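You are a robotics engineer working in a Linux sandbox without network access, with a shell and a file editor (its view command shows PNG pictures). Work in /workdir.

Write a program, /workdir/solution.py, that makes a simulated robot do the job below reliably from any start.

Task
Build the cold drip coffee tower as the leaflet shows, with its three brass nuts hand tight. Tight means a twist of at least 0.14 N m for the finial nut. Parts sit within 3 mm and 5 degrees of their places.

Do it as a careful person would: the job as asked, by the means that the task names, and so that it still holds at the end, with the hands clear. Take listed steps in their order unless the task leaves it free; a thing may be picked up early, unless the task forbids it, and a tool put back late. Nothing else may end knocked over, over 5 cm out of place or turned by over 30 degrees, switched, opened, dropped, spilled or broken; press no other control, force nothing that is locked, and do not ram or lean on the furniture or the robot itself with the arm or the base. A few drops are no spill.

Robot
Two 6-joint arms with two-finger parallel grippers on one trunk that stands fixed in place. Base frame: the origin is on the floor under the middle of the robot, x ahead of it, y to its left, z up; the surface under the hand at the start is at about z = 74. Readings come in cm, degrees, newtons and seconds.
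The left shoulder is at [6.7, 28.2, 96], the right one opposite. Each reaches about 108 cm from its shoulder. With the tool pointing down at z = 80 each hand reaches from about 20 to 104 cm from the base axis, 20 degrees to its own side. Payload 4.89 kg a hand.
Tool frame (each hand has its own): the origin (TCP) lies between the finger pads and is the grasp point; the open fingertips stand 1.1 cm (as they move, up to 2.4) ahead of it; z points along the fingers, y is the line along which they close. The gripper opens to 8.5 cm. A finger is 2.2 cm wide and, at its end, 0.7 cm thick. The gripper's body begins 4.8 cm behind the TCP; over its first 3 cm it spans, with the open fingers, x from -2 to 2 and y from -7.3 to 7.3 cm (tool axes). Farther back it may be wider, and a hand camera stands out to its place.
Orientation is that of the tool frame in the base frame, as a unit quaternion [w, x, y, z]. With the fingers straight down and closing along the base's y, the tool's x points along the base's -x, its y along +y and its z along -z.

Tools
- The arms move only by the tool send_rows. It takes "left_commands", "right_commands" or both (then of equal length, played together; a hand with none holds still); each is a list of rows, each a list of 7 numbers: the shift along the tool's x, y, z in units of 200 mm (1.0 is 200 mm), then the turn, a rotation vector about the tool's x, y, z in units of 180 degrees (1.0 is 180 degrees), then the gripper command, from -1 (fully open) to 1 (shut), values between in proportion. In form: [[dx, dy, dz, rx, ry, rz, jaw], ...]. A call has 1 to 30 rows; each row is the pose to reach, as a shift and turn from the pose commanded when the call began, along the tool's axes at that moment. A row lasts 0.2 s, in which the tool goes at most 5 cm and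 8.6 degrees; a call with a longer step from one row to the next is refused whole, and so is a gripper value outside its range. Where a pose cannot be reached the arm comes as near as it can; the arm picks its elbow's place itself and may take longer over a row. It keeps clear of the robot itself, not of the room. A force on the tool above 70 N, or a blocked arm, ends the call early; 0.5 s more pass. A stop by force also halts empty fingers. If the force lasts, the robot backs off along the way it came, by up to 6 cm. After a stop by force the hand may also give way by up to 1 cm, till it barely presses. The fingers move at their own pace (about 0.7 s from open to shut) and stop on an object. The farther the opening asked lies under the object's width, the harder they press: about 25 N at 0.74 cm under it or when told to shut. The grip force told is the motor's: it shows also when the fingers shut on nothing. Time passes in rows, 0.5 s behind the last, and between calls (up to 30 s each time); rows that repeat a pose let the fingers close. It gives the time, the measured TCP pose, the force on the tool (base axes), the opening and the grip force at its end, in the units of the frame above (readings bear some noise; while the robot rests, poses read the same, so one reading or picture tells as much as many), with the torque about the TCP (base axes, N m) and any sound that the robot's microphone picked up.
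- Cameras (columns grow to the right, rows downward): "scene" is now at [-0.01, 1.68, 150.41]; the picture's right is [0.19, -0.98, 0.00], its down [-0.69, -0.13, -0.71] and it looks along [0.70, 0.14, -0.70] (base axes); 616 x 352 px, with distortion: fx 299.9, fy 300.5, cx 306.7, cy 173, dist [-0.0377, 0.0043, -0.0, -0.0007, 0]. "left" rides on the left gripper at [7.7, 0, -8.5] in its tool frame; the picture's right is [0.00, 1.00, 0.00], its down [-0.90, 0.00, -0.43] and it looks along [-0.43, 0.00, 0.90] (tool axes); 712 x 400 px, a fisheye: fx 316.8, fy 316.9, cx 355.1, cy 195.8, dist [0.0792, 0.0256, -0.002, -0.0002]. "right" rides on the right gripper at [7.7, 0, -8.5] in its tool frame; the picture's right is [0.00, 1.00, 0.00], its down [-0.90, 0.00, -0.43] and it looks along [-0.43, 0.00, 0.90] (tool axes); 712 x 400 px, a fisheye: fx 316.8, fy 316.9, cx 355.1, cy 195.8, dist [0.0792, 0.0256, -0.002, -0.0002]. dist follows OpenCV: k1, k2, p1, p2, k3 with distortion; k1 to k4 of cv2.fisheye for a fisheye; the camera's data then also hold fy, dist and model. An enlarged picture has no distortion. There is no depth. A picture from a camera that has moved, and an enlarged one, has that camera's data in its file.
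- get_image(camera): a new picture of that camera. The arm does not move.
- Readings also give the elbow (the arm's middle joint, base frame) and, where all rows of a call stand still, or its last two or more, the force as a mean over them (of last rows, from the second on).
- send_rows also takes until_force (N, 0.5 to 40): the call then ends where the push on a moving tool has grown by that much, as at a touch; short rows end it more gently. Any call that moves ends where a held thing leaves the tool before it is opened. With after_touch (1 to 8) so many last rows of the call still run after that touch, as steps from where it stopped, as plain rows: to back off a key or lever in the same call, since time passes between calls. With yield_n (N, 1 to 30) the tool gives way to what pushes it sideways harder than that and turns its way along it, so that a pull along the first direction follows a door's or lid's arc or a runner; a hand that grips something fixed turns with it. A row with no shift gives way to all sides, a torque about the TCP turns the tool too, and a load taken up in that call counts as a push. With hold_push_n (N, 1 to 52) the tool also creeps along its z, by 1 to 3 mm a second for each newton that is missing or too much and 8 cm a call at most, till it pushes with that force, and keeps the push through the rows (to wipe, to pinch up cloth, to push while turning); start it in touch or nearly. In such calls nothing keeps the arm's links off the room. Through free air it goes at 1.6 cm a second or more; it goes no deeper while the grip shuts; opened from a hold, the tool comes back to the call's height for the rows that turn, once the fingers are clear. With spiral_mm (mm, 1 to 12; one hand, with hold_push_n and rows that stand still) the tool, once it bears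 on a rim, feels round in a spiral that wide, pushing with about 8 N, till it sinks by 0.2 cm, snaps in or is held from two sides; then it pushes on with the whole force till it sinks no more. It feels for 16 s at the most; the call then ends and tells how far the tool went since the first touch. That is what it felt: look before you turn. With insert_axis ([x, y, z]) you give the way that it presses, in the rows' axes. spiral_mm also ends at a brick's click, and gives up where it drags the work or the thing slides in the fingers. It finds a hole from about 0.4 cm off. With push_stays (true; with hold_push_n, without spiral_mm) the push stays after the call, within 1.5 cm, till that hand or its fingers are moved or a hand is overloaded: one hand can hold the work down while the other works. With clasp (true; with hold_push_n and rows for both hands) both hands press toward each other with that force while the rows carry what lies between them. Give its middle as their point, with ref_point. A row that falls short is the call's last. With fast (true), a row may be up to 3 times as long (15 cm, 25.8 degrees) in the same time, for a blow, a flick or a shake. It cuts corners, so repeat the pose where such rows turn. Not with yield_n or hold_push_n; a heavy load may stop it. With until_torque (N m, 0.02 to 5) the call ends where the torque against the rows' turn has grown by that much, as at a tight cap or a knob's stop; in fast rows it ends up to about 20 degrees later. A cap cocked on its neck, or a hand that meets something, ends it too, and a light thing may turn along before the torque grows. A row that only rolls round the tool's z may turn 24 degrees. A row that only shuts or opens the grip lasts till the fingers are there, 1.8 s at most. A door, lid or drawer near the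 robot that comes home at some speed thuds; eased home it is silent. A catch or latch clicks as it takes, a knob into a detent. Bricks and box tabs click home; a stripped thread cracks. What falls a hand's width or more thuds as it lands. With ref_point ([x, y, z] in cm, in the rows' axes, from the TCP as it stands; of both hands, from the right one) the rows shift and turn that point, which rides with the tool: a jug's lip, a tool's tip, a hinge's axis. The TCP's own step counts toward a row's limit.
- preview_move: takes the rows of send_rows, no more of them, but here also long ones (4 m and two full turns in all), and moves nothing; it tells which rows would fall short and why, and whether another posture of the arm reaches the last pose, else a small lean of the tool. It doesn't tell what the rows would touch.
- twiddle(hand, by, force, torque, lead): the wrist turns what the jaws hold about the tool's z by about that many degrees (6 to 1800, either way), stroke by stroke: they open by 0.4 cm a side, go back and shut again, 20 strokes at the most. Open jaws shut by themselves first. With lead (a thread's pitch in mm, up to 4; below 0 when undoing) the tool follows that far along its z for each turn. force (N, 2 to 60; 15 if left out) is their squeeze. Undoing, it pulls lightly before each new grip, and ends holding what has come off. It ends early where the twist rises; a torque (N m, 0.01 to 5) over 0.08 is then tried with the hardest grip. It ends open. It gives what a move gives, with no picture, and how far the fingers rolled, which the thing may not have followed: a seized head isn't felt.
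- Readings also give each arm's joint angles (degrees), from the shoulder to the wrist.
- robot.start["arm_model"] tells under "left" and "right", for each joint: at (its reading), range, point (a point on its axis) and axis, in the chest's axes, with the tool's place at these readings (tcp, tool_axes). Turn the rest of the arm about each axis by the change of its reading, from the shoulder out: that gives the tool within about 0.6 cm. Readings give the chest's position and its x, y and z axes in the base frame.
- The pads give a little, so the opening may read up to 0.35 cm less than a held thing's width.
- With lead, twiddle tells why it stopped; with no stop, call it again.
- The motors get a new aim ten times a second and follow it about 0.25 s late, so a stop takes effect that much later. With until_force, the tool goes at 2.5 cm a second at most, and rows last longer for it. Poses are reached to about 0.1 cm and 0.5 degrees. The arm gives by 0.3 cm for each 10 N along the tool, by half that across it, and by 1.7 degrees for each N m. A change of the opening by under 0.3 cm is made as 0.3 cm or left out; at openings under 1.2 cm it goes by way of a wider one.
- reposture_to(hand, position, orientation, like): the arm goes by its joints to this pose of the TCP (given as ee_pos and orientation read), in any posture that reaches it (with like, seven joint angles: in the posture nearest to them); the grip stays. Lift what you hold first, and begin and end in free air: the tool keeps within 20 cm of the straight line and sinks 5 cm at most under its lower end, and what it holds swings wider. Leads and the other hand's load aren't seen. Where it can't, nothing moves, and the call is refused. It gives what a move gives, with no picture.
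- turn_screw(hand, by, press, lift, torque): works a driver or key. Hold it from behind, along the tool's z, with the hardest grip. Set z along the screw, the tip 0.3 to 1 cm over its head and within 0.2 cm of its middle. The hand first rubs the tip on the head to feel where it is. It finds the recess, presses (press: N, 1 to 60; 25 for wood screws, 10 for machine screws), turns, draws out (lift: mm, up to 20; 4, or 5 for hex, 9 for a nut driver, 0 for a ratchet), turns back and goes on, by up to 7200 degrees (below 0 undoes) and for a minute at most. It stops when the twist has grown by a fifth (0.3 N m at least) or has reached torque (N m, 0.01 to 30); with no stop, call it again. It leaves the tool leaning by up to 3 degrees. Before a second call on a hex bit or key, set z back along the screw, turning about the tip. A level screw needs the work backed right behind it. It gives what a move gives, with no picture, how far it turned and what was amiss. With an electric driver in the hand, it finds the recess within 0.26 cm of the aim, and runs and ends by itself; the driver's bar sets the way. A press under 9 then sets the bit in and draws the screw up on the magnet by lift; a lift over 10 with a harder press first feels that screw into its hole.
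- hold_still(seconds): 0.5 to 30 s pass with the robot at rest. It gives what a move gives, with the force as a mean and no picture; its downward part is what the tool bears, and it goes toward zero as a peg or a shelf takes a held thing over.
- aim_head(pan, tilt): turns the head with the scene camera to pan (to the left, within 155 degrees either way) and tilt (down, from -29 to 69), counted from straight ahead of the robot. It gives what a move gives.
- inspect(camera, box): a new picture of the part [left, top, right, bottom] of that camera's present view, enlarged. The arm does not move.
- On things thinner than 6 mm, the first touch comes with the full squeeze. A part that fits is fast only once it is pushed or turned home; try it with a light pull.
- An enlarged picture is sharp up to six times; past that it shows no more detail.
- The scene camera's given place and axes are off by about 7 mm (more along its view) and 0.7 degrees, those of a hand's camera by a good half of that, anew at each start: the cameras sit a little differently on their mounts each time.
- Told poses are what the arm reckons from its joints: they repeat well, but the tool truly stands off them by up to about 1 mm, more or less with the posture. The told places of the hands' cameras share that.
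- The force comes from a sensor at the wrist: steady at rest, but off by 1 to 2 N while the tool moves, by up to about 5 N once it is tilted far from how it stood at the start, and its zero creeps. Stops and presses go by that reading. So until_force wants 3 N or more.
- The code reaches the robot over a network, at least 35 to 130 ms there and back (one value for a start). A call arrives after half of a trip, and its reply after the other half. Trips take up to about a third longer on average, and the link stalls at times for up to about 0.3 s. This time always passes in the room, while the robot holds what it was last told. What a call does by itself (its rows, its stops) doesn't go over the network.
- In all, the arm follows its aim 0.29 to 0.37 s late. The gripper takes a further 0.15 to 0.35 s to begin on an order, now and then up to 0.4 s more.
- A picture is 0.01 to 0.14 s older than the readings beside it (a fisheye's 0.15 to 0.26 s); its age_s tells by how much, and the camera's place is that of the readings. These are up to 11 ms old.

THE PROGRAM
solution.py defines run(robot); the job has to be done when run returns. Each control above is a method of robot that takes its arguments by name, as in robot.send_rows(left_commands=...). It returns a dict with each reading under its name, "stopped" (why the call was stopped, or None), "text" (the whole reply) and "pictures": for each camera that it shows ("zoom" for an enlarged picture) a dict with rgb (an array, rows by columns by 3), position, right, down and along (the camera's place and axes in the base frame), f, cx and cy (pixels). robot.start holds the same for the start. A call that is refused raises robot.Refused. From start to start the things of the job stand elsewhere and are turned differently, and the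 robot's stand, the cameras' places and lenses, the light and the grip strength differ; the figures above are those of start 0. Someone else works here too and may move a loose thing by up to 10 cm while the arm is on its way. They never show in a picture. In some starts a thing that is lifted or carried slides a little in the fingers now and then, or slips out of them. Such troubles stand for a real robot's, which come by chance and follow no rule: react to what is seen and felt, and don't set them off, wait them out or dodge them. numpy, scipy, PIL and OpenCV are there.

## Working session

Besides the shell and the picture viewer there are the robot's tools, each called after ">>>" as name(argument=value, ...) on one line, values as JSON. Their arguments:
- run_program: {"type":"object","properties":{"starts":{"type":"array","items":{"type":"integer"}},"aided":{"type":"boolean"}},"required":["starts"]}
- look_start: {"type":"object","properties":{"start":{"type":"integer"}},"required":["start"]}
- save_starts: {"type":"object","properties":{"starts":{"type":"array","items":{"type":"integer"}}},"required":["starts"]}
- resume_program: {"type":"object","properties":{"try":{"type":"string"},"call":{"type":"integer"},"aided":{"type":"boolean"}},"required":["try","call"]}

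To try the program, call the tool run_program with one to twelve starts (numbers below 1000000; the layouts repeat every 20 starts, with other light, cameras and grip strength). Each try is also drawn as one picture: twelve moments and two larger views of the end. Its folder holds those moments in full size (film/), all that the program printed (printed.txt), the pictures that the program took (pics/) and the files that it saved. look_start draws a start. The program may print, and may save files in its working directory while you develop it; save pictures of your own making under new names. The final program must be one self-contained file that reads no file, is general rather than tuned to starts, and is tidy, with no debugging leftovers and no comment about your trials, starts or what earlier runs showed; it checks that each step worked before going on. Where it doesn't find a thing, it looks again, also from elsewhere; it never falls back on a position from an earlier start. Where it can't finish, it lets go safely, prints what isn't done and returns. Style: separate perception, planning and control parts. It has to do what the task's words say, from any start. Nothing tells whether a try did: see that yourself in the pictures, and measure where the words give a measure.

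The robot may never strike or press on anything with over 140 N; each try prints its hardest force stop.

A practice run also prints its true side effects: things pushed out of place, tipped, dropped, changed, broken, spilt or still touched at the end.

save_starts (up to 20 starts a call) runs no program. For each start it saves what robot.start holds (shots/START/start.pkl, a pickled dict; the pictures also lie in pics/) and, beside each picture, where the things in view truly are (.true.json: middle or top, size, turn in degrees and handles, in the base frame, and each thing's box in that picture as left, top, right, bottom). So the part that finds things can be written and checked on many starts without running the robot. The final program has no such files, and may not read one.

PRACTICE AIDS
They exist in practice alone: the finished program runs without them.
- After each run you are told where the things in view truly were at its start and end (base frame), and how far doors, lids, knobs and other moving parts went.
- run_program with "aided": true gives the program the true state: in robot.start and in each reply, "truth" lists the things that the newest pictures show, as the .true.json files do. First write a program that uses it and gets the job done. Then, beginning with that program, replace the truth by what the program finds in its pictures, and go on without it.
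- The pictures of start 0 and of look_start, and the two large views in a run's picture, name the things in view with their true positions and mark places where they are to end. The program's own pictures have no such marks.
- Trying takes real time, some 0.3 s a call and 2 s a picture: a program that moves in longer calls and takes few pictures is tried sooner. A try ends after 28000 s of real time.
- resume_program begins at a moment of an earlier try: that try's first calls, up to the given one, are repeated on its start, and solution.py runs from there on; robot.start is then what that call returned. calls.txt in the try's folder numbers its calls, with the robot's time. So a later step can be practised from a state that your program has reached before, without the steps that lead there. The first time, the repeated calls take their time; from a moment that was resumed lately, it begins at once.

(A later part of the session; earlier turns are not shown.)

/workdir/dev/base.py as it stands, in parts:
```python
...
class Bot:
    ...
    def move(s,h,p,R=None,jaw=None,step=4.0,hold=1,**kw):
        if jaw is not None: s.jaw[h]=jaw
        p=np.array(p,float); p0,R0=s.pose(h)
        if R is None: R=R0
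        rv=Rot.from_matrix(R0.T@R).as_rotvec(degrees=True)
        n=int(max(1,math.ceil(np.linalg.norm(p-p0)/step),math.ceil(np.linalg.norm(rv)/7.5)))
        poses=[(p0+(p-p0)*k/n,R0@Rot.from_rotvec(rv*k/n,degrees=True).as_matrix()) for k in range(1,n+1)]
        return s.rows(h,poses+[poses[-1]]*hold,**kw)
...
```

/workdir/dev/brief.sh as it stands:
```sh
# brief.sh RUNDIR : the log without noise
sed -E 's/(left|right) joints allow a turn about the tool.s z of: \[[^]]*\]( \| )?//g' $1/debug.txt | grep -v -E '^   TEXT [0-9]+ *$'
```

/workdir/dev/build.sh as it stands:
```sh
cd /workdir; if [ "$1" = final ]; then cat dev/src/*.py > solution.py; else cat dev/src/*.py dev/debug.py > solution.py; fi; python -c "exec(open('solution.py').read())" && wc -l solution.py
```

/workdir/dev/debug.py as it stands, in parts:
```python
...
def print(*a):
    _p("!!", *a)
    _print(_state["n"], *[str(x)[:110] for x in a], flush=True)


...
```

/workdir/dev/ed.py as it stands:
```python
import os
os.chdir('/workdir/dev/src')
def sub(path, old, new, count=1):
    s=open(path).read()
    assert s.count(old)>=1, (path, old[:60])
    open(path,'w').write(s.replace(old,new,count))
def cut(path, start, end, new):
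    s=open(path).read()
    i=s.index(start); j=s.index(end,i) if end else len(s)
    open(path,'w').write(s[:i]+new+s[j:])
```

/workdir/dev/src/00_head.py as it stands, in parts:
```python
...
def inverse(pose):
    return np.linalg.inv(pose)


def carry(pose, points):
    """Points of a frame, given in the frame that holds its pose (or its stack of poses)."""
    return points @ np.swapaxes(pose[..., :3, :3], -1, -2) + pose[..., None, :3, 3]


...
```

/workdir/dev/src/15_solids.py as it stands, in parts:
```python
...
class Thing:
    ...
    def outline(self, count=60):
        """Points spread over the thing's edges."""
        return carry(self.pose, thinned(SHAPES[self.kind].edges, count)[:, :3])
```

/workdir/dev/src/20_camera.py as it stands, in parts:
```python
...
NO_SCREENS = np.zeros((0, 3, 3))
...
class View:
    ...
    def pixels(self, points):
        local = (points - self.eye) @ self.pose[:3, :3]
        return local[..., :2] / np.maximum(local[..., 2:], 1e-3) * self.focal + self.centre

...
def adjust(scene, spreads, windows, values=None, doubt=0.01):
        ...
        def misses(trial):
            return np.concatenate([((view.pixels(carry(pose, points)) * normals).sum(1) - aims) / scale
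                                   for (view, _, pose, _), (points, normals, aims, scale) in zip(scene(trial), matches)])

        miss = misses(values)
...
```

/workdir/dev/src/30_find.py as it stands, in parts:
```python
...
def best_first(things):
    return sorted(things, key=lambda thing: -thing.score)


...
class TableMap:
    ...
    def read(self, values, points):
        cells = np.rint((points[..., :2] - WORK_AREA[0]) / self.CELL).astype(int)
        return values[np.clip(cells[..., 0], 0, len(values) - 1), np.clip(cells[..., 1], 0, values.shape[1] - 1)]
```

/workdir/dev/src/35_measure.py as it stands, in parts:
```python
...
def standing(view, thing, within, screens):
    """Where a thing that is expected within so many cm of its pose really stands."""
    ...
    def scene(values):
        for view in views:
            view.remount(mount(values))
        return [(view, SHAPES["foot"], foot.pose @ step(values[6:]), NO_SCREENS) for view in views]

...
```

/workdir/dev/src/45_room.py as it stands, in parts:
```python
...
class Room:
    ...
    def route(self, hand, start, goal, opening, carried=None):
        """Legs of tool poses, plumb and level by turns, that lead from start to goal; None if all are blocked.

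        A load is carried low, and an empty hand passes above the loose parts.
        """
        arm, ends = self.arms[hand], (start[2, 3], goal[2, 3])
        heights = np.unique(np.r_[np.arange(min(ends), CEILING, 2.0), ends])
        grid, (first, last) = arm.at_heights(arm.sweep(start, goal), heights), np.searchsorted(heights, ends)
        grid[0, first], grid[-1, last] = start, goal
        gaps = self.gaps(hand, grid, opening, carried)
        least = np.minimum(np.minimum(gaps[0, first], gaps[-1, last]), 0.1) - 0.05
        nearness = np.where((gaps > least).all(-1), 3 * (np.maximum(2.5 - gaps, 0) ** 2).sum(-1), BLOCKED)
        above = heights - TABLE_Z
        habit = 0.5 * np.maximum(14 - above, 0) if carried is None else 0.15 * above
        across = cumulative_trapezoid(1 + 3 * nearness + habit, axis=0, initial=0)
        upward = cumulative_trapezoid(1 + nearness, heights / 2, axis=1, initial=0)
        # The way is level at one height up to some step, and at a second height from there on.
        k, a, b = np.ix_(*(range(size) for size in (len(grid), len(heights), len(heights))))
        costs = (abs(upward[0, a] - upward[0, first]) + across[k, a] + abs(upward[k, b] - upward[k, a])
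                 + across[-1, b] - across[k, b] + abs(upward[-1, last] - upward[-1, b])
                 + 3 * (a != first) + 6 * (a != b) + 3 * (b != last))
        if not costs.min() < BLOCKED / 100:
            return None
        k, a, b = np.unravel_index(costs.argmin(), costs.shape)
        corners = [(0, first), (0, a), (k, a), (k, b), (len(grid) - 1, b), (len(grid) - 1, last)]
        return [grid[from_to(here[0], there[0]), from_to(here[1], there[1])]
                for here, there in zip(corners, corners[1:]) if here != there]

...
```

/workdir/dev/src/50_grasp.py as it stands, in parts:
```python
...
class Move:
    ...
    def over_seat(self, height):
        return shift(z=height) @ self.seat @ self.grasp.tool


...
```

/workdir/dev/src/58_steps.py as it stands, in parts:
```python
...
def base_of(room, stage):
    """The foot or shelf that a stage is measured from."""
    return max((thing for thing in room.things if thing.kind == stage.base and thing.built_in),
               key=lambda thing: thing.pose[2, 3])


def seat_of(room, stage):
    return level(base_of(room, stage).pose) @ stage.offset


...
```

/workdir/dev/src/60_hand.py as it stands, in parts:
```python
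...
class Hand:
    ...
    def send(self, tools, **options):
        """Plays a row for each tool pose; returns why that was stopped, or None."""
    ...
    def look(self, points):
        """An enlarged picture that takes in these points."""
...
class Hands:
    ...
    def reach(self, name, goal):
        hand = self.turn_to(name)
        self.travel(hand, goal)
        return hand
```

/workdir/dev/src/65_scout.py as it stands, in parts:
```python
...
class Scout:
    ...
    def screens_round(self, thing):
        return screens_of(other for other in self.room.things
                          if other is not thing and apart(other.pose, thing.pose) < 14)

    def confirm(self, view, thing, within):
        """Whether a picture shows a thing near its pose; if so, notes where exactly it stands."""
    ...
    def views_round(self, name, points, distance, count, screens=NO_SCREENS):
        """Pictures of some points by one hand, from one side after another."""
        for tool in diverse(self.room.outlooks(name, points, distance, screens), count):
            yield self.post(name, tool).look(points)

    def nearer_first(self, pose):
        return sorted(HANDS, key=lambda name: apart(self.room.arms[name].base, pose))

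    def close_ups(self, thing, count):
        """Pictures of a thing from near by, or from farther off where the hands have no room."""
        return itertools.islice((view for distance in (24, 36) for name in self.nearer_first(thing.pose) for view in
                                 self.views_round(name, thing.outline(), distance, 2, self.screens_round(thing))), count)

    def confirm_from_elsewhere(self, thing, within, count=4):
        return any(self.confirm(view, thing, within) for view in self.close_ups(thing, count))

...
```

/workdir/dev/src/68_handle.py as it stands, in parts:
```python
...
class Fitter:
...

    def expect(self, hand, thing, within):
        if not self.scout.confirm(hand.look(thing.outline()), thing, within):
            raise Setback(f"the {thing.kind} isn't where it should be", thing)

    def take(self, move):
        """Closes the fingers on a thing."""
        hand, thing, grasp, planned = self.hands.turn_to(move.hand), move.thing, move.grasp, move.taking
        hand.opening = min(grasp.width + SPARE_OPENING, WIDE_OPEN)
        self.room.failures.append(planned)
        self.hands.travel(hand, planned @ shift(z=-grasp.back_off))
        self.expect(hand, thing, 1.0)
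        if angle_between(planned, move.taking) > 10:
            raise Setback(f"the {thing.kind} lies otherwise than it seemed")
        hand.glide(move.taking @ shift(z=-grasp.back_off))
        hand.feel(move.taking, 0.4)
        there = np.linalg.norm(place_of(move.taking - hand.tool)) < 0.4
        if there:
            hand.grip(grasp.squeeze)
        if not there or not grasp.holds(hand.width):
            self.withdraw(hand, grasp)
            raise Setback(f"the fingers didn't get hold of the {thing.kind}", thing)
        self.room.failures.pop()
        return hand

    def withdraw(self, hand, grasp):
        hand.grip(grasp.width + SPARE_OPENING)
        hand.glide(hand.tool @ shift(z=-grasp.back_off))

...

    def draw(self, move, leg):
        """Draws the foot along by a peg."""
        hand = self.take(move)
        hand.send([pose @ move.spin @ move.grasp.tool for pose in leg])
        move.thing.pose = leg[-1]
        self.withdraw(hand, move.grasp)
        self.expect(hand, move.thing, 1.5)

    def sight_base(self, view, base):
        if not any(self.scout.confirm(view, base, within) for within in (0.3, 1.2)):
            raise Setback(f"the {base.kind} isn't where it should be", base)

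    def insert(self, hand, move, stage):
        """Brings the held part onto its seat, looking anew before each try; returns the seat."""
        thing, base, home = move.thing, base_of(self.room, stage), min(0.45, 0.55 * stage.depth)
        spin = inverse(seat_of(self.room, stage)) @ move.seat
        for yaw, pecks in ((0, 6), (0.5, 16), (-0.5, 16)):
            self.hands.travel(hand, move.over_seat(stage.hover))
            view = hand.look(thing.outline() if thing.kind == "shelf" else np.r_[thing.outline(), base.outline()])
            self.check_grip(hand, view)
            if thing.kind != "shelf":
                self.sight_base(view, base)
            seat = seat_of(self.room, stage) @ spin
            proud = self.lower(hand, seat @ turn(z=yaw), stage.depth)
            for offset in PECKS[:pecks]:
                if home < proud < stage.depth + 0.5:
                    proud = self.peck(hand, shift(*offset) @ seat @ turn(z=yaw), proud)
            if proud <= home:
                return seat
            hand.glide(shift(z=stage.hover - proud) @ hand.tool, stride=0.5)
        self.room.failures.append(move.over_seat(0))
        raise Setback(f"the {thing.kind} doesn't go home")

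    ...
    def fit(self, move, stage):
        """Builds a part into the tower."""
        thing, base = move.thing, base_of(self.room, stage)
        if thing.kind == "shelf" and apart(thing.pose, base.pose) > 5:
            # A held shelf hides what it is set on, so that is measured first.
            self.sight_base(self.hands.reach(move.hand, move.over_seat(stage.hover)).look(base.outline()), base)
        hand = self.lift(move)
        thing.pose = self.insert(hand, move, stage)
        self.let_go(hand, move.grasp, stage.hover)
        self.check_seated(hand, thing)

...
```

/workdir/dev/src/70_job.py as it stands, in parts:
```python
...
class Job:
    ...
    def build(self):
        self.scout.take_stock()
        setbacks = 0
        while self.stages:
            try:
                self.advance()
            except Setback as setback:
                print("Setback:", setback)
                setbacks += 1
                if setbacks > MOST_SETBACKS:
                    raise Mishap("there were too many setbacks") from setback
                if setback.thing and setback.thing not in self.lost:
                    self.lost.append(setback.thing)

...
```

```bash
cd /workdir/dev; python - <<'EOF'
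exec(open('/workdir/dev/ed.py').read())
sub('68_handle.py','''    def insert(self, hand, move, stage):
        """Brings the held part onto its seat, looking anew before each try; returns the seat."""''','''    def insert(self, hand, move, stage, spin):
        """Brings the held part onto its seat, looking anew before each try; returns the seat."""''')
sub('68_handle.py','''        spin = inverse(seat_of(self.room, stage)) @ move.seat
''','')
sub('68_handle.py','''        thing, base = move.thing, base_of(self.room, stage)
        if thing.kind == "shelf" and''','''        thing, base, spin = move.thing, base_of(self.room, stage), inverse(seat_of(self.room, stage)) @ move.seat
        if thing.kind == "shelf" and''')
sub('68_handle.py','self.insert(hand, move, stage)','self.insert(hand, move, stage, spin)')
cut('68_handle.py','    def draw(','    def sight_base(','''    def draw(self, move, leg):
        """Draws the foot along by a peg, and sees how far it came."""
        hand, foot = self.take(move), move.thing
        hand.send([pose @ move.spin @ move.grasp.tool for pose in leg])
        foot.pose = leg[-1]
        self.withdraw(hand, move.grasp)
        view = hand.look(foot.outline())
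        foot.pose = best_first(standing(view, Thing("foot", pose), 1.2, NO_SCREENS) for pose in leg[::-3])[0].pose
        self.expect(view, foot, 0.3)

''')
sub('68_handle.py','''    def expect(self, hand, thing, within):
        if not self.scout.confirm(hand.look(thing.outline()), thing, within):
''','''    def expect(self, view, thing, *withins):
        if not any(self.scout.confirm(view, thing, within) for within in withins):
''')
sub('68_handle.py','self.expect(hand, thing, 1.0)','self.expect(hand.look(thing.outline()), thing, 1.0)',2)
cut('68_handle.py','    def sight_base(','    def insert(','')
sub('68_handle.py','self.sight_base(view, base)','self.expect(view, base, 0.3, 1.2)')
sub('68_handle.py','''            self.sight_base(self.hands.reach(move.hand, move.over_seat(stage.hover)).look(base.outline()), base)
''','''            view = self.hands.reach(move.hand, move.over_seat(stage.hover)).look(base.outline())
            self.expect(view, base, 0.3, 1.2)
''')
sub('45_room.py','+ 3 * (b != last))','+ 3 * (b != last) + 1e-4 * k)')
sub('20_camera.py','''            return np.concatenate([((view.pixels(carry(pose, points)) * normals).sum(1) - aims) / scale
                                   for (view, _, pose, _), (points, normals, aims, scale) in zip(scene(trial), matches)])
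''','''            pairs = zip(scene(trial), matches)
            return np.concatenate([((view.pixels(carry(pose, points)) * normals).sum(1) - aims) / scale
                                   for (view, _, pose, _), (points, normals, aims, scale) in pairs])
''')
cut('65_scout.py','        return itertools.islice((view','    def confirm_from','''        screens, rounds = self.screens_round(thing), itertools.product((24, 36), self.nearer_first(thing.pose))
        views = (view for distance, name in rounds
                 for view in self.views_round(name, thing.outline(), distance, 2, screens))
        return itertools.islice(views, count)

''')
EOF
cat > summ.py <<'EOF'
"""summ.py RUNDIR...: one compact line per start"""
import sys,re
for d in sys.argv[1:]:
    out=[]; last=None
    for l in open(d+'/debug.txt'):
        if m:=re.search(r'\] (FIT|PARK) ([a-z ]+) (left|right) pitch (-?\d+)',l): out.append(f"\n  " [:0]+f"| {'' if m[1]=='FIT' else 'P:'}{m[2].split()[-1][:4] if 'column' not in m[2] else m[2][:4]} {m[3][0]}{m[4] if m[4]!='0' else ''}"); last='pick'
        elif 'TOW' in l: out.append('| tow'); last='pick'
        elif 'TIGHTEN' in l: out.append('| T'); last='pick'
        elif m:=re.search(r'proud (\S+)',l): out.append(f'p{float(m[1]):.1f}' if abs(float(m[1]))>0.22 else ''); last='placed'
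        elif m:=re.search(r'peck (\S+)',l): out.append('.')
        elif m:=re.search(r'held#(\d+).*slip \[(.*)\] score (\S+)',l):
            v=list(map(float,m[2].split()))
            if float(m[3])<0.4 or max(map(abs,v[:3]))>0.3: out.append(f'h#{m[1]}({v[0]:.1f},{v[1]:.1f},{v[2]:.1f};{m[3]})')
        elif m:=re.search(r'see#(\d+) (\D+) at .* moved \[(.*)\] rot \[(.*)\] score (\S+)',l):
            v=list(map(float,m[3].split())); dist=(v[0]**2+v[1]**2)**.5
            if float(m[5])<0.4 or (dist>0.25 if '*' in m[2] else dist>0.6): out.append(f's#{m[1]}{m[2][:3]}{"*"*("*" in m[2])}({dist:.2f};{m[5]})')
        elif m:=re.search(r'stroke#\d+ (\d+) True',l): out.append(m[1])
        elif m:=re.search(r'fingers rolled: (\S+)',l): out.append('+'+m[1])
        elif l.startswith('!!'): out.append('!!'+l[3:].strip().replace('Setback: ','')[:40]+'!!')
        elif 'thud' in l or 'crack' in l: out.append('THUD' if 'thud' in l else 'CRACK')
        elif 'STOP' in l and 'left the tool' not in l and 'torque' not in l and 'push' not in l and 'force grew' not in l: out.append(l.strip()[:90])
        elif l.startswith('stock'): out.append('stock min '+str(min(map(float,re.findall(r'\](\d\.\d\d)',l)))))
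    print(d.split('/')[-1],' '.join(x for x in out if x).replace('. .','..').replace('. .','..'),'\n')
EOF
python summ.py ../runs/023*
```

```text
023_start1 stock min 0.28 | P:disc r-15 | tow s#76foo(0.68;0.66) | tow s#85foo(0.87;0.64) | tow | cara l | funn l | long r | long r | long r | shel l | hold l | disc r-15 !!the fingers didn't get hold of the filte!! | disc r-15 | barr r | spre r | stud r | stud r | stud r | shel l | nut l15 | T 2167 +13.0 | nut r15 THUD !!the nut slipped out of the fingers!! | P:nut r h#464(0.1,0.0,1.3;0.38) p-0.8 s#471nut(1.18;0.11) | P:nut r90 | P:nut r-45 | nut r15 | T 2163 +13.0 | nut l15 | T 2165 +8.0 | valv r | glas r30 | lid r15 !!The tower stands, with its three nuts ti!! 

023_start10 stock min 0.29 | P:nut r-15 | P:nut l15 | P:glas r15 | tow s#106foo(0.94;0.25) | tow s#108foo(1.32;0.61) s#115foo(1.05;0.12) !!the foot isn't where it should be!! | tow s#138foo(0.95;0.35) | tow s#140foo(0.97;0.36) s#147foo(0.88;0.11) !!the foot isn't where it should be!! | tow s#170foo(0.77;0.14) !!the foot isn't where it should be!! | tow | tow s#208foo(0.74;0.52) | tow s#217foo(0.80;0.54) | tow s#226foo(0.71;0.53) | cara l | funn l | long r | long r | long r | shel l p2.1 . | hold l | disc r15 s#351she*(0.25;0.95) | P:stud r | P:stud r | P:barr r52 | barr r | spre r | stud r | stud r | stud r15 | shel l s#487she*(0.30;0.80) p1.2 ...... p1.2 ................ p2.3 ................ !!the shelf doesn't go home!! | shel l | nut l15 | T 2186 +44.0 | nut r15 | T 2246 +9.0 | nut r15 | T s#821nut*(0.25;0.90) 2169 +9.0 | valv r | glas r15 | lid r15 !!The tower stands, with its three nuts ti!! 

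023_start11 stock min 0.33 | tow s#59foo(0.61;0.63) | cara l | funn l | long r | long r | long r15 | shel l | hold l | disc l15 | barr r15 | spre r15 | stud r | stud r15 | stud l15 | shel l p1.1 . | nut l15 | T 2166 +13.0 | nut r15 | T 2160 +8.0 | nut r15 | T 2169 +8.0 | valv r15 | glas r30 | lid r30 !!the fingers didn't get hold of the lid!! | lid r30 !!The tower stands, with its three nuts ti!! 

023_start3 stock min 0.17 | tow s#58foo(0.78;0.72) | tow s#67foo(0.83;0.72) | cara l | funn l | long r | long r | long r | shel l | hold l | disc l15 | barr r | spre r | stud r | stud r | stud r15 | shel l | nut l15 | T 2177 +35.0 | P:nut l-38 | nut l15 | T 2175 +8.0 | P:nut l-38 | nut l15 | T 2153 +29.0 | valv r | glas r30 | lid r15 !!The tower stands, with its three nuts ti!! 
```

```bash
cd /workdir/dev; bash build.sh; awk 'length>120{print FILENAME": "FNR}' src/*.py; rm -rf src_v3; cp -r src src_v3
```

```text
2417 solution.py
```

>>> run_program(starts=[22,24,25,26,27,28,29,32])

```text
start 22: the program ran to its end; ended at 1747 s after 625 calls; force stops 0; side effects: none; picture: runs/024_start22/film.png
truly, at the start (base frame, cm): tower foot middle [80.5, 8.4, 75.7], turned -80.0 degrees; long column middle [90.4, -26.6, 82.2], turned -59.0 degrees; studded column middle [85.3, -29.8, 81.2], turned -59.0 degrees; long column middle [93.1, -31.1, 82.2], turned -59.0 degrees; studded column middle [88.0, -34.2, 81.2], turned -59.0 degrees; long column middle [95.8, -35.5, 82.2], turned -59.0 degrees; studded column middle [90.7, -38.6, 81.2], turned -59.0 degrees; tower shelf middle [75.2, 29.6, 76.0], turned -91.0 degrees; tower shelf middle [92.3, 28.6, 76.0], turned -109.0 degrees; carafe middle [98.1, 43.3, 78.0], turned -86.0 degrees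; carafe funnel middle [83.9, 48.1, 75.0], turned 169.0 degrees; filter holder middle [66.1, 47.8, 75.5], turned -121.0 degrees; filter disc middle [74.0, -10.8, 75.1], turned -87.0 degrees; amber grounds barrel middle [86.8, -6.9, 76.9], turned -107.0 degrees; drip spreader middle [63.7, -13.8, 74.8], turned -24.0 degrees; drip valve middle [66.3, -5.0, 75.7], turned -44.0 degrees
truly, at the end (base frame, cm): tower foot middle [73.8, 6.0, 75.7], turned -104.0 degrees; long column middle [68.5, 1.8, 83.2], turned 76.0 degrees; studded column middle [78.9, 4.7, 95.2], turned -102.0 degrees; long column middle [71.2, 12.2, 83.2], turned 75.0 degrees; studded column middle [71.2, 12.3, 95.2], turned 74.0 degrees; long column middle [78.9, 4.7, 83.2], turned -103.0 degrees; studded column middle [68.5, 1.8, 95.2], turned 77.0 degrees; tower shelf middle [74.4, 5.9, 88.4], turned -104.0 degrees; tower shelf middle [74.3, 5.8, 99.6], turned -105.0 degrees; carafe middle [72.8, 6.2, 80.0], turned -120.0 degrees; carafe funnel middle [72.9, 6.1, 84.1], turned 145.0 degrees; filter holder middle [72.8, 6.2, 89.0], turned -158.0 degrees; filter disc middle [72.8, 6.3, 90.5], turned -70.0 degrees; amber grounds barrel middle [72.8, 6.3, 92.7], turned -92.0 degrees; drip spreader middle [72.7, 6.3, 95.7], turned -8.0 degrees; drip valve middle [72.8, 6.2, 100.5], turned -29.0 degrees
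593 Setback: the lid slipped out of the fingers
625 The tower stands, with its three nuts tight.

start 24: the program ran to its end; ended at 2071 s after 740 calls; force stops 0; side effects: none; picture: runs/024_start24/film.png
truly, at the start (base frame, cm): tower foot middle [80.5, 22.9, 75.7], turned -107.0 degrees; long column middle [81.5, -7.2, 82.2], turned -84.0 degrees; studded column middle [75.5, -7.9, 81.2], turned -84.0 degrees; long column middle [82.1, -12.4, 82.2], turned -84.0 degrees; studded column middle [76.1, -13.0, 81.2], turned -84.0 degrees; long column middle [82.7, -17.5, 82.2], turned -84.0 degrees; studded column middle [76.7, -18.2, 81.2], turned -84.0 degrees; tower shelf middle [73.9, 45.5, 76.0], turned -88.0 degrees; tower shelf middle [91.9, 46.0, 76.0], turned -5.0 degrees; carafe middle [87.3, 64.4, 78.0], turned -9.0 degrees; carafe funnel middle [68.1, 69.3, 75.0], turned 62.0 degrees; filter holder middle [67.1, 57.9, 75.5], turned -91.0 degrees; filter disc middle [65.7, -22.1, 75.1], turned -8.0 degrees; amber grounds barrel middle [97.6, 23.4, 76.9], turned -15.0 degrees; drip spreader middle [64.2, -8.3, 74.8], turned -95.0 degrees; drip valve middle [63.8, 30.6, 75.7], turned -110.0 degrees
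truly, at the end (base frame, cm): tower foot middle [75.3, 16.0, 75.7], turned -95.0 degrees; long column middle [80.6, 15.5, 83.2], turned -95.0 degrees; studded column middle [80.5, 15.5, 95.2], turned -6.0 degrees; long column middle [70.7, 11.1, 83.2], turned -95.0 degrees; studded column middle [70.7, 11.0, 95.2], turned -94.0 degrees; long column middle [71.8, 21.8, 83.2], turned 84.0 degrees; studded column middle [71.8, 21.8, 95.2], turned -96.0 degrees; tower shelf middle [75.9, 15.9, 99.6], turned -95.0 degrees; tower shelf middle [75.9, 16.0, 88.4], turned -96.0 degrees; carafe middle [74.4, 16.1, 80.0], turned -34.0 degrees; carafe funnel middle [74.3, 16.1, 84.1], turned 16.0 degrees; filter holder middle [74.3, 16.1, 89.0], turned -149.0 degrees; filter disc middle [74.4, 16.2, 90.5], turned 17.0 degrees; amber grounds barrel middle [74.4, 16.1, 92.7], turned -21.0 degrees; drip spreader middle [74.4, 16.1, 95.7], turned -80.0 degrees; drip valve middle [74.4, 16.1, 100.5], turned -116.0 degrees
141 Setback: the long column slipped out of the fingers
195 Setback: the long column isn't where it should be
266 Setback: the filter holder slipped out of the fingers
740 The tower stands, with its three nuts tight.

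start 25: the program ran to its end; ended at 1775 s after 653 calls; force stops 0; side effects: none; picture: runs/024_start25/film.png
truly, at the start (base frame, cm): tower foot middle [85.5, 10.2, 75.7], turned -1.0 degrees; long column middle [81.8, -20.6, 82.2], turned -103.0 degrees; studded column middle [75.9, -19.2, 81.2], turned -103.0 degrees; long column middle [80.6, -25.6, 82.2], turned -103.0 degrees; studded column middle [74.7, -24.3, 81.2], turned -103.0 degrees; long column middle [79.4, -30.7, 82.2], turned -103.0 degrees; studded column middle [73.5, -29.3, 81.2], turned -103.0 degrees; tower shelf middle [75.6, 38.8, 76.0], turned -3.0 degrees; tower shelf middle [93.8, 37.5, 75.9], turned 178.0 degrees; carafe middle [79.7, 52.9, 78.0], turned 66.0 degrees; carafe funnel middle [61.8, 46.4, 75.0], turned 7.0 degrees; filter holder middle [60.9, 35.7, 75.5], turned 7.0 degrees; filter disc middle [70.3, 27.6, 75.1], turned 85.0 degrees; amber grounds barrel middle [92.7, -15.3, 76.9], turned -158.0 degrees; drip spreader middle [66.2, -23.5, 74.8], turned 0.0 degrees; drip valve middle [69.8, -2.4, 75.7], turned 180.0 degrees
truly, at the end (base frame, cm): tower foot middle [73.7, 8.2, 75.7], turned -26.0 degrees; long column middle [76.8, 2.2, 83.2], turned 155.0 degrees; studded column middle [67.1, 6.8, 95.2], turned 153.0 degrees; long column middle [67.1, 6.9, 83.2], turned 153.0 degrees; studded column middle [76.8, 2.2, 95.2], turned 155.0 degrees; long column middle [76.0, 13.0, 83.2], turned -26.0 degrees; studded column middle [76.0, 13.0, 95.2], turned -25.0 degrees; tower shelf middle [74.0, 8.8, 88.4], turned -26.0 degrees; tower shelf middle [73.9, 8.7, 99.6], turned -25.0 degrees; carafe middle [73.3, 7.4, 80.0], turned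 30.0 degrees; carafe funnel middle [73.3, 7.3, 84.1], turned -70.0 degrees; filter holder middle [73.3, 7.4, 89.0], turned 1.0 degrees; filter disc middle [73.3, 7.4, 90.5], turned 59.0 degrees; amber grounds barrel middle [73.3, 7.4, 92.7], turned -153.0 degrees; drip spreader middle [73.3, 7.4, 95.7], turned 23.0 degrees; drip valve middle [73.2, 7.3, 100.5], turned 154.0 degrees
116 Setback: the fingers didn't get hold of the funnel
653 The tower stands, with its three nuts tight.

start 26: the program ran to its end; ended at 1919 s after 690 calls; force stops 0; side effects: none; picture: runs/024_start26/film.png
truly, at the start (base frame, cm): tower foot middle [88.7, 5.2, 75.7], turned -94.0 degrees; long column middle [84.8, -13.5, 82.2], turned -51.0 degrees; studded column middle [80.1, -17.3, 81.2], turned -51.0 degrees; long column middle [88.0, -17.6, 82.2], turned -51.0 degrees; studded column middle [83.3, -21.3, 81.2], turned -51.0 degrees; long column middle [91.2, -21.6, 82.2], turned -51.0 degrees; studded column middle [86.6, -25.4, 81.2], turned -51.0 degrees; tower shelf middle [68.0, 31.8, 76.0], turned -172.0 degrees; tower shelf middle [94.3, 32.7, 76.0], turned 63.0 degrees; carafe middle [90.3, 55.0, 78.0], turned -10.0 degrees; carafe funnel middle [80.5, 43.9, 75.0], turned -102.0 degrees; filter holder middle [68.4, 51.0, 75.5], turned -72.0 degrees; filter disc middle [99.8, -8.7, 75.1], turned -84.0 degrees; amber grounds barrel middle [67.7, -37.4, 76.9], turned 165.0 degrees; drip spreader middle [77.3, -34.8, 74.8], turned -159.0 degrees; drip valve middle [73.8, 7.4, 75.7], turned -155.0 degrees
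truly, at the end (base frame, cm): tower foot middle [75.2, 5.5, 75.7], turned -46.0 degrees; long column middle [76.0, -1.2, 83.2], turned -46.0 degrees; studded column middle [79.0, 9.2, 95.2], turned -49.0 degrees; long column middle [68.6, 6.6, 83.2], turned -46.0 degrees; studded column middle [68.6, 6.6, 95.2], turned -43.0 degrees; long column middle [79.0, 9.2, 83.2], turned -47.0 degrees; studded column middle [76.0, -1.2, 95.2], turned -45.0 degrees; tower shelf middle [75.7, 5.9, 99.6], turned -46.0 degrees; tower shelf middle [75.7, 5.9, 88.4], turned -46.0 degrees; carafe middle [74.5, 4.8, 80.0], turned -47.0 degrees; carafe funnel middle [74.5, 4.9, 84.1], turned -128.0 degrees; filter holder middle [74.5, 4.9, 89.0], turned -109.0 degrees; filter disc middle [74.6, 4.9, 90.5], turned -59.0 degrees; amber grounds barrel middle [74.5, 4.9, 92.7], turned -166.0 degrees; drip spreader middle [74.5, 4.9, 95.7], turned -136.0 degrees; drip valve middle [74.5, 4.9, 100.5], turned -151.0 degrees
239 Setback: the fingers didn't get hold of the barrel
690 The tower stands, with its three nuts tight.

start 27: the program ran to its end; ended at 1764 s after 639 calls; force stops 0; side effects: none; picture: runs/024_start27/film.png
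truly, at the start (base frame, cm): tower foot middle [83.5, 16.5, 75.7], turned -89.0 degrees; long column middle [82.5, -13.1, 82.2], turned -82.0 degrees; studded column middle [76.6, -13.9, 81.2], turned -82.0 degrees; long column middle [83.2, -18.3, 82.2], turned -82.0 degrees; studded column middle [77.3, -19.1, 81.2], turned -82.0 degrees; long column middle [83.9, -23.4, 82.2], turned -82.0 degrees; studded column middle [78.0, -24.2, 81.2], turned -82.0 degrees; tower shelf middle [72.4, 43.4, 76.0], turned -85.0 degrees; tower shelf middle [93.5, 39.5, 76.0], turned 72.0 degrees; carafe middle [99.6, 58.5, 78.0], turned 7.0 degrees; carafe funnel middle [86.5, 54.1, 75.0], turned 77.0 degrees; filter holder middle [67.6, 57.0, 75.5], turned -79.0 degrees; filter disc middle [69.0, -17.3, 75.1], turned -14.0 degrees; amber grounds barrel middle [70.0, -1.3, 76.9], turned 55.0 degrees; drip spreader middle [93.0, -23.9, 74.8], turned -21.0 degrees; drip valve middle [100.6, 3.2, 75.7], turned 35.0 degrees
truly, at the end (base frame, cm): tower foot middle [76.2, 12.1, 75.7], turned -102.0 degrees; long column middle [73.4, 18.3, 83.2], turned -103.0 degrees; studded column middle [73.4, 18.3, 95.2], turned 166.0 degrees; long column middle [81.4, 11.0, 83.2], turned -100.0 degrees; studded column middle [81.4, 11.0, 95.2], turned -6.0 degrees; long column middle [71.1, 7.7, 83.2], turned 80.0 degrees; studded column middle [71.1, 7.7, 95.2], turned 83.0 degrees; tower shelf middle [76.8, 12.0, 99.6], turned -102.0 degrees; tower shelf middle [76.8, 12.0, 88.4], turned -102.0 degrees; carafe middle [75.3, 12.3, 80.0], turned -25.0 degrees; carafe funnel middle [75.2, 12.3, 84.1], turned 44.0 degrees; filter holder middle [75.3, 12.3, 89.0], turned -121.0 degrees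; filter disc middle [75.3, 12.4, 90.5], turned 14.0 degrees; amber grounds barrel middle [75.3, 12.4, 92.7], turned 92.0 degrees; drip spreader middle [75.3, 12.4, 95.7], turned -3.0 degrees; drip valve middle [75.3, 12.3, 100.5], turned 152.0 degrees
639 The tower stands, with its three nuts tight.

start 28: the program ran to its end; ended at 2011 s after 727 calls; force stops 0; side effects: none; picture: runs/024_start28/film.png
truly, at the start (base frame, cm): tower foot middle [87.7, 3.8, 75.7], turned -90.0 degrees; long column middle [85.6, -27.2, 82.2], turned -87.0 degrees; studded column middle [79.6, -27.5, 81.2], turned -87.0 degrees; long column middle [85.9, -32.4, 82.2], turned -87.0 degrees; studded column middle [79.9, -32.7, 81.2], turned -87.0 degrees; long column middle [86.2, -37.5, 82.2], turned -87.0 degrees; studded column middle [80.3, -37.9, 81.2], turned -87.0 degrees; tower shelf middle [67.0, 31.6, 75.5], turned -97.0 degrees; tower shelf middle [85.2, 24.0, 76.0], turned -160.0 degrees; carafe middle [90.4, 41.2, 78.0], turned 25.0 degrees; carafe funnel middle [79.4, 39.5, 75.0], turned 145.0 degrees; filter holder middle [63.7, 46.0, 75.5], turned 104.0 degrees; filter disc middle [65.9, 3.6, 75.1], turned -168.0 degrees; amber grounds barrel middle [73.3, -45.4, 76.9], turned -82.0 degrees; drip spreader middle [104.9, -8.0, 74.8], turned 1.0 degrees; drip valve middle [68.5, -32.1, 75.7], turned 109.0 degrees
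truly, at the end (base frame, cm): tower foot middle [74.7, -4.9, 75.7], turned -110.0 degrees; long column middle [72.7, 1.6, 83.2], turned -20.0 degrees; studded column middle [69.0, -8.5, 95.2], turned -20.0 degrees; long column middle [69.0, -8.6, 83.2], turned 69.0 degrees; studded column middle [79.7, -6.7, 95.2], turned -23.0 degrees; long column middle [79.7, -6.7, 83.2], turned -21.0 degrees; studded column middle [72.7, 1.5, 95.2], turned -19.0 degrees; tower shelf middle [75.3, -5.1, 99.6], turned -110.0 degrees; tower shelf middle [75.2, -5.1, 88.4], turned -110.0 degrees; carafe middle [73.8, -4.6, 80.0], turned -6.0 degrees; carafe funnel middle [73.8, -4.6, 84.1], turned 105.0 degrees; filter holder middle [73.7, -4.6, 89.0], turned 63.0 degrees; filter disc middle [73.7, -4.5, 90.5], turned -178.0 degrees; amber grounds barrel middle [73.7, -4.6, 92.7], turned -52.0 degrees; drip spreader middle [73.7, -4.6, 95.7], turned -110.0 degrees; drip valve middle [73.9, -4.7, 100.5], turned 149.0 degrees
727 The tower stands, with its three nuts tight.

start 29: the program ran to its end; ended at 1993 s after 718 calls; force stops 0; side effects: none; picture: runs/024_start29/film.png
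truly, at the start (base frame, cm): tower foot middle [86.7, 18.9, 75.7], turned -88.0 degrees; long column middle [83.7, -13.6, 82.2], turned -82.0 degrees; studded column middle [77.7, -14.4, 81.2], turned -82.0 degrees; long column middle [84.3, -18.8, 82.2], turned -82.0 degrees; studded column middle [78.4, -19.6, 81.2], turned -82.0 degrees; long column middle [85.0, -23.9, 82.2], turned -82.0 degrees; studded column middle [79.1, -24.7, 81.2], turned -82.0 degrees; tower shelf middle [69.3, 38.4, 76.0], turned 170.0 degrees; tower shelf middle [87.9, 38.9, 76.0], turned -90.0 degrees; carafe middle [85.3, 56.9, 78.0], turned -32.0 degrees; carafe funnel middle [95.4, 51.8, 75.0], turned -76.0 degrees; filter holder middle [70.0, 57.3, 75.5], turned -178.0 degrees; filter disc middle [68.8, 7.0, 75.1], turned 171.0 degrees; amber grounds barrel middle [94.7, -5.8, 76.9], turned 56.0 degrees; drip spreader middle [65.2, -25.3, 74.8], turned -1.0 degrees; drip valve middle [81.1, -3.3, 75.7], turned 180.0 degrees
truly, at the end (base frame, cm): tower foot middle [74.6, 10.2, 75.7], turned -64.0 degrees; long column middle [68.5, 13.2, 83.2], turned -64.0 degrees; studded column middle [68.6, 13.2, 95.2], turned -64.0 degrees; long column middle [79.3, 12.6, 83.2], turned -64.0 degrees; studded column middle [79.3, 12.5, 95.2], turned -63.0 degrees; long column middle [73.3, 3.6, 83.2], turned -64.0 degrees; studded column middle [73.3, 3.6, 95.2], turned -64.0 degrees; tower shelf middle [75.1, 10.5, 99.6], turned -64.0 degrees; tower shelf middle [75.1, 10.5, 88.4], turned -64.0 degrees; carafe middle [73.8, 9.7, 80.0], turned -66.0 degrees; carafe funnel middle [73.7, 9.8, 84.1], turned -130.0 degrees; filter holder middle [73.8, 9.8, 89.0], turned 118.0 degrees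; filter disc middle [73.8, 9.7, 90.5], turned 157.0 degrees; amber grounds barrel middle [73.8, 9.8, 92.7], turned 72.0 degrees; drip spreader middle [73.8, 9.9, 95.7], turned 25.0 degrees; drip valve middle [73.7, 9.8, 100.5], turned 155.0 degrees
107 Setback: the fingers didn't get hold of the foot
718 The tower stands, with its three nuts tight.

start 32: the program ran to its end; ended at 1807 s after 654 calls; force stops 0; side effects: none; picture: runs/024_start32/film.png
truly, at the start (base frame, cm): tower foot middle [82.4, 10.7, 75.7], turned 93.0 degrees; long column middle [91.4, -19.1, 82.2], turned -71.0 degrees; studded column middle [85.7, -21.1, 81.2], turned -71.0 degrees; long column middle [93.0, -24.1, 82.2], turned -71.0 degrees; studded column middle [87.3, -26.0, 81.2], turned -71.0 degrees; long column middle [94.7, -29.0, 82.2], turned -71.0 degrees; studded column middle [89.0, -30.9, 81.2], turned -71.0 degrees; tower shelf middle [68.0, 33.6, 76.0], turned -20.0 degrees; tower shelf middle [88.2, 33.6, 76.0], turned 92.0 degrees; carafe middle [83.3, 47.5, 78.0], turned -166.0 degrees; carafe funnel middle [79.7, 61.3, 75.0], turned -129.0 degrees; filter holder middle [68.4, 57.6, 75.5], turned -60.0 degrees; filter disc middle [94.2, -8.8, 75.1], turned -135.0 degrees; amber grounds barrel middle [67.7, 8.0, 76.9], turned -60.0 degrees; drip spreader middle [65.9, -21.3, 74.8], turned -77.0 degrees; drip valve middle [70.3, -7.9, 75.7], turned 128.0 degrees
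truly, at the end (base frame, cm): tower foot middle [73.5, 9.1, 75.7], turned 98.0 degrees; long column middle [68.3, 8.4, 83.2], turned 7.0 degrees; studded column middle [76.9, 15.0, 95.2], turned -83.0 degrees; long column middle [78.3, 4.4, 83.2], turned 98.0 degrees; studded column middle [78.3, 4.4, 95.2], turned 9.0 degrees; long column middle [76.9, 15.0, 83.2], turned -83.0 degrees; studded column middle [68.3, 8.4, 95.2], turned 6.0 degrees; tower shelf middle [72.9, 9.1, 99.6], turned 98.0 degrees; tower shelf middle [73.0, 9.0, 88.4], turned 98.0 degrees; carafe middle [74.5, 9.2, 80.0], turned 171.0 degrees; carafe funnel middle [74.5, 9.2, 84.1], turned -161.0 degrees; filter holder middle [74.5, 9.2, 89.0], turned -83.0 degrees; amber grounds barrel middle [74.5, 9.2, 92.7], turned -62.0 degrees; drip spreader middle [74.6, 9.3, 95.7], turned -60.0 degrees; drip valve middle [74.5, 9.3, 100.5], turned 114.0 degrees; water flask middle [74.5, 9.3, 105.1], turned -138.0 degrees
654 The tower stands, with its three nuts tight.
```

```bash
cd /workdir; python dev/summ.py runs/024*; wc -l dev/src/*.py; ls runs | tail -15
```

```text
024_start22 stock min 0.25 | tow s#58foo(0.79;0.71) s#58foo(1.33;0.19) s#58foo(1.37;0.05) | tow s#69foo(0.81;0.65) s#69foo(1.39;0.28) s#69foo(1.43;0.09) | cara l15 | funn l | long r p0.3 | long r | long r15 | shel l | hold l | disc r15 h#192(0.2,-0.1,0.4;0.80) | barr r | spre r | stud r | stud r | stud r15 | shel l | nut l-15 | T 2162 +13.0 | nut l15 | T 2165 +8.0 | nut l30 | T 2173 +7.0 | valv r15 | glas r30 | lid r15 !!the lid slipped out of the fingers!! | lid r15 !!The tower stands, with its three nuts ti!! 

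024_start24 stock min 0.37 | tow s#59foo(0.94;0.70) s#59foo(1.69;0.27) s#59foo(1.49;0.11) | tow s#68foo(0.60;0.71) s#68foo(0.89;0.72) s#68foo(1.60;0.27) s#68foo(1.36;0.13) | cara l | funn l | long r | long l15 | long r15 !!the long column slipped out of the finge!! | P:long l-90 | P:long l-52 h#186(0.0,0.0,-0.0;0.16) p-0.2 s#193lon(0.84;0.53) | long l s#195lon(1.70;0.11) !!the long column isn't where it should be!! | P:long l-45 | long l h#233(0.0,0.0,0.7;0.75) | shel l | hold l THUD !!the filter holder slipped out of the fin!! | hold l | disc r15 | barr l15 | spre l | stud l h#354(0.0,-0.0,0.3;0.75) | stud r | stud l15 | shel l h#406(-0.1,0.0,0.6;0.90) | nut l15 | T 2162 +35.0 | nut l-15 | T 2157 +8.0 | nut r30 | T 2169 +8.0 | valv l | P:glas r-45 | glas l15 | lid l15 h#732(0.1,-0.0,0.4;0.89) !!The tower stands, with its three nuts ti!! 

024_start25 stock min 0.34 | P:nut l15 | tow s#74foo(1.03;0.59) s#74foo(1.45;0.17) s#74foo(1.32;0.08) | tow s#83foo(0.69;0.62) s#83foo(0.85;0.60) s#83foo(1.54;0.24) s#83foo(1.33;0.12) | tow s#92foo(0.67;0.59) s#92foo(0.98;0.59) s#92foo(1.52;0.15) s#92foo(1.33;0.10) | cara l | funn l s#111fun(0.80;0.43) !!the fingers didn't get hold of the funne!! | funn l | long r | long r | long r15 | shel l | hold l | disc l15 | barr r | spre r | stud r | stud r | stud r15 | shel l | nut l15 | T 2160 +13.0 | nut l15 | T 2164 +8.0 | nut r15 | T 2162 +8.0 | valv r15 | glas r15 | lid r15 !!The tower stands, with its three nuts ti!! 

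024_start26 stock min 0.27 | P:valv r | tow s#75foo(1.35;0.38) s#75foo(0.37;0.14) | tow s#84foo(0.78;0.73) s#84foo(1.36;0.33) s#84foo(0.95;0.17) | tow s#93foo(0.90;0.75) s#93foo(1.31;0.32) s#93foo(1.54;0.16) | tow s#102foo(0.90;0.76) s#102foo(1.36;0.35) s#102foo(1.68;0.18) | cara l | funn l | long r | long r | long r15 | shel l | hold l | disc r30 | barr r !!the fingers didn't get hold of the barre!! | barr r | spre r | stud r | stud r | stud r15 | shel l | nut l15 | T 2274 +14.0 | nut r15 | T 2178 +52.0 | nut l15 | T 2247 +1.0 | valv r15 | P:glas l-45 | glas l | lid r15 !!The tower stands, with its three nuts ti!! 

024_start27 stock min 0.3 | P:nut l15 | tow s#71foo(0.84;0.71) s#71foo(1.84;0.26) s#71foo(1.18;0.03) | tow s#80foo(0.65;0.71) s#80foo(0.88;0.69) s#80foo(1.63;0.18) s#80foo(0.39;0.04) | cara l15 | funn l | long r | long r15 | long r15 | shel l | hold l | disc r15 | barr l | spre r15 | stud r | stud l15 | stud l15 | shel l | nut l15 | T 2166 +13.0 | nut r15 | T 2165 +8.0 | nut r30 | T 2166 +1.0 | P:valv r-38 | valv l15 | glas l15 | lid l15 !!The tower stands, with its three nuts ti!! 

024_start28 stock min 0.26 | P:nut r15 | P:nut l15 | tow s#94foo(1.07;0.59) s#94foo(1.77;0.44) s#94foo(0.28;0.08) | P:disc r15 | tow s#118foo(0.96;0.64) s#118foo(1.59;0.31) s#118foo(1.42;0.08) | tow s#127foo(1.01;0.60) s#127foo(1.64;0.31) s#127foo(0.19;0.07) | tow s#136foo(1.00;0.59) s#136foo(1.51;0.26) s#136foo(0.18;0.07) | cara l | funn l | long r | long r | long r | shel l | hold l | disc r-15 | barr r | P:stud r | P:glas r30 | P:spre r-38 | spre l | stud r | stud r | stud r | shel l | nut r-15 | T 2160 +34.0 | nut l15 | T 2175 +13.0 | nut l15 | T 2167 +8.0 | valv r | glas r | lid l15 !!The tower stands, with its three nuts ti!! 

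024_start29 stock min 0.31 | P:disc r15 | P:lid l | tow s#89foo(0.77;0.60) s#89foo(0.72;0.60) s#89foo(1.76;0.32) s#89foo(1.23;0.06) | tow s#98foo(1.00;0.62) s#98foo(0.64;0.63) s#98foo(1.61;0.31) s#98foo(0.69;0.08) | tow !!the fingers didn't get hold of the foot!! | tow s#132foo(0.64;0.66) s#132foo(1.47;0.35) s#132foo(1.02;0.16) | tow s#141foo(0.72;0.62) s#141foo(1.49;0.29) s#141foo(1.50;0.15) | tow s#150foo(0.64;0.70) s#150foo(0.73;0.71) s#150foo(1.51;0.28) s#150foo(1.80;0.15) | cara l | funn l15 | long r | long r | long r15 | shel l | hold l | disc r15 | barr r15 | spre l | stud r | stud r | stud r15 | shel l | nut l15 | T 2165 +13.0 | nut r15 | T 2185 +28.0 | nut l15 | T 2247 +13.0 | valv r15 | P:glas l-45 | glas l | lid l15 !!The tower stands, with its three nuts ti!! 

024_start32 stock min 0.32 | P:barr r | tow s#74foo(1.04;0.66) s#74foo(0.10;0.15) s#74foo(1.46;0.14) | tow s#83foo(1.06;0.66) s#83foo(0.02;0.14) s#83foo(0.89;0.10) | cara l | funn l | long r | long r p1.3 ... | long r15 | shel l | hold l | disc r15 | barr l | spre l | stud r | stud r15 | stud r15 | shel l | nut l15 | T 2164 +13.0 | nut r15 | T 2167 +8.0 | nut l15 | T 2170 +8.0 | valv r15 | P:glas l-45 | glas r15 | lid r30 !!The tower stands, with its three nuts ti!! 

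   151 dev/src/00_head.py
   186 dev/src/10_models.py
   100 dev/src/15_solids.py
   253 dev/src/20_camera.py
   230 dev/src/30_find.py
    95 dev/src/35_measure.py
    78 dev/src/40_arm.py
   120 dev/src/45_room.py
   276 dev/src/50_grasp.py
    97 dev/src/55_tow.py
    81 dev/src/58_steps.py
   156 dev/src/60_hand.py
   124 dev/src/65_scout.py
   193 dev/src/68_handle.py
   104 dev/src/70_job.py
  2244 total
020_start3
021_start3
022_start11
023_start1
023_start10
023_start11
023_start3
024_start22
024_start24
024_start25
024_start26
024_start27
024_start28
024_start29
024_start32
```

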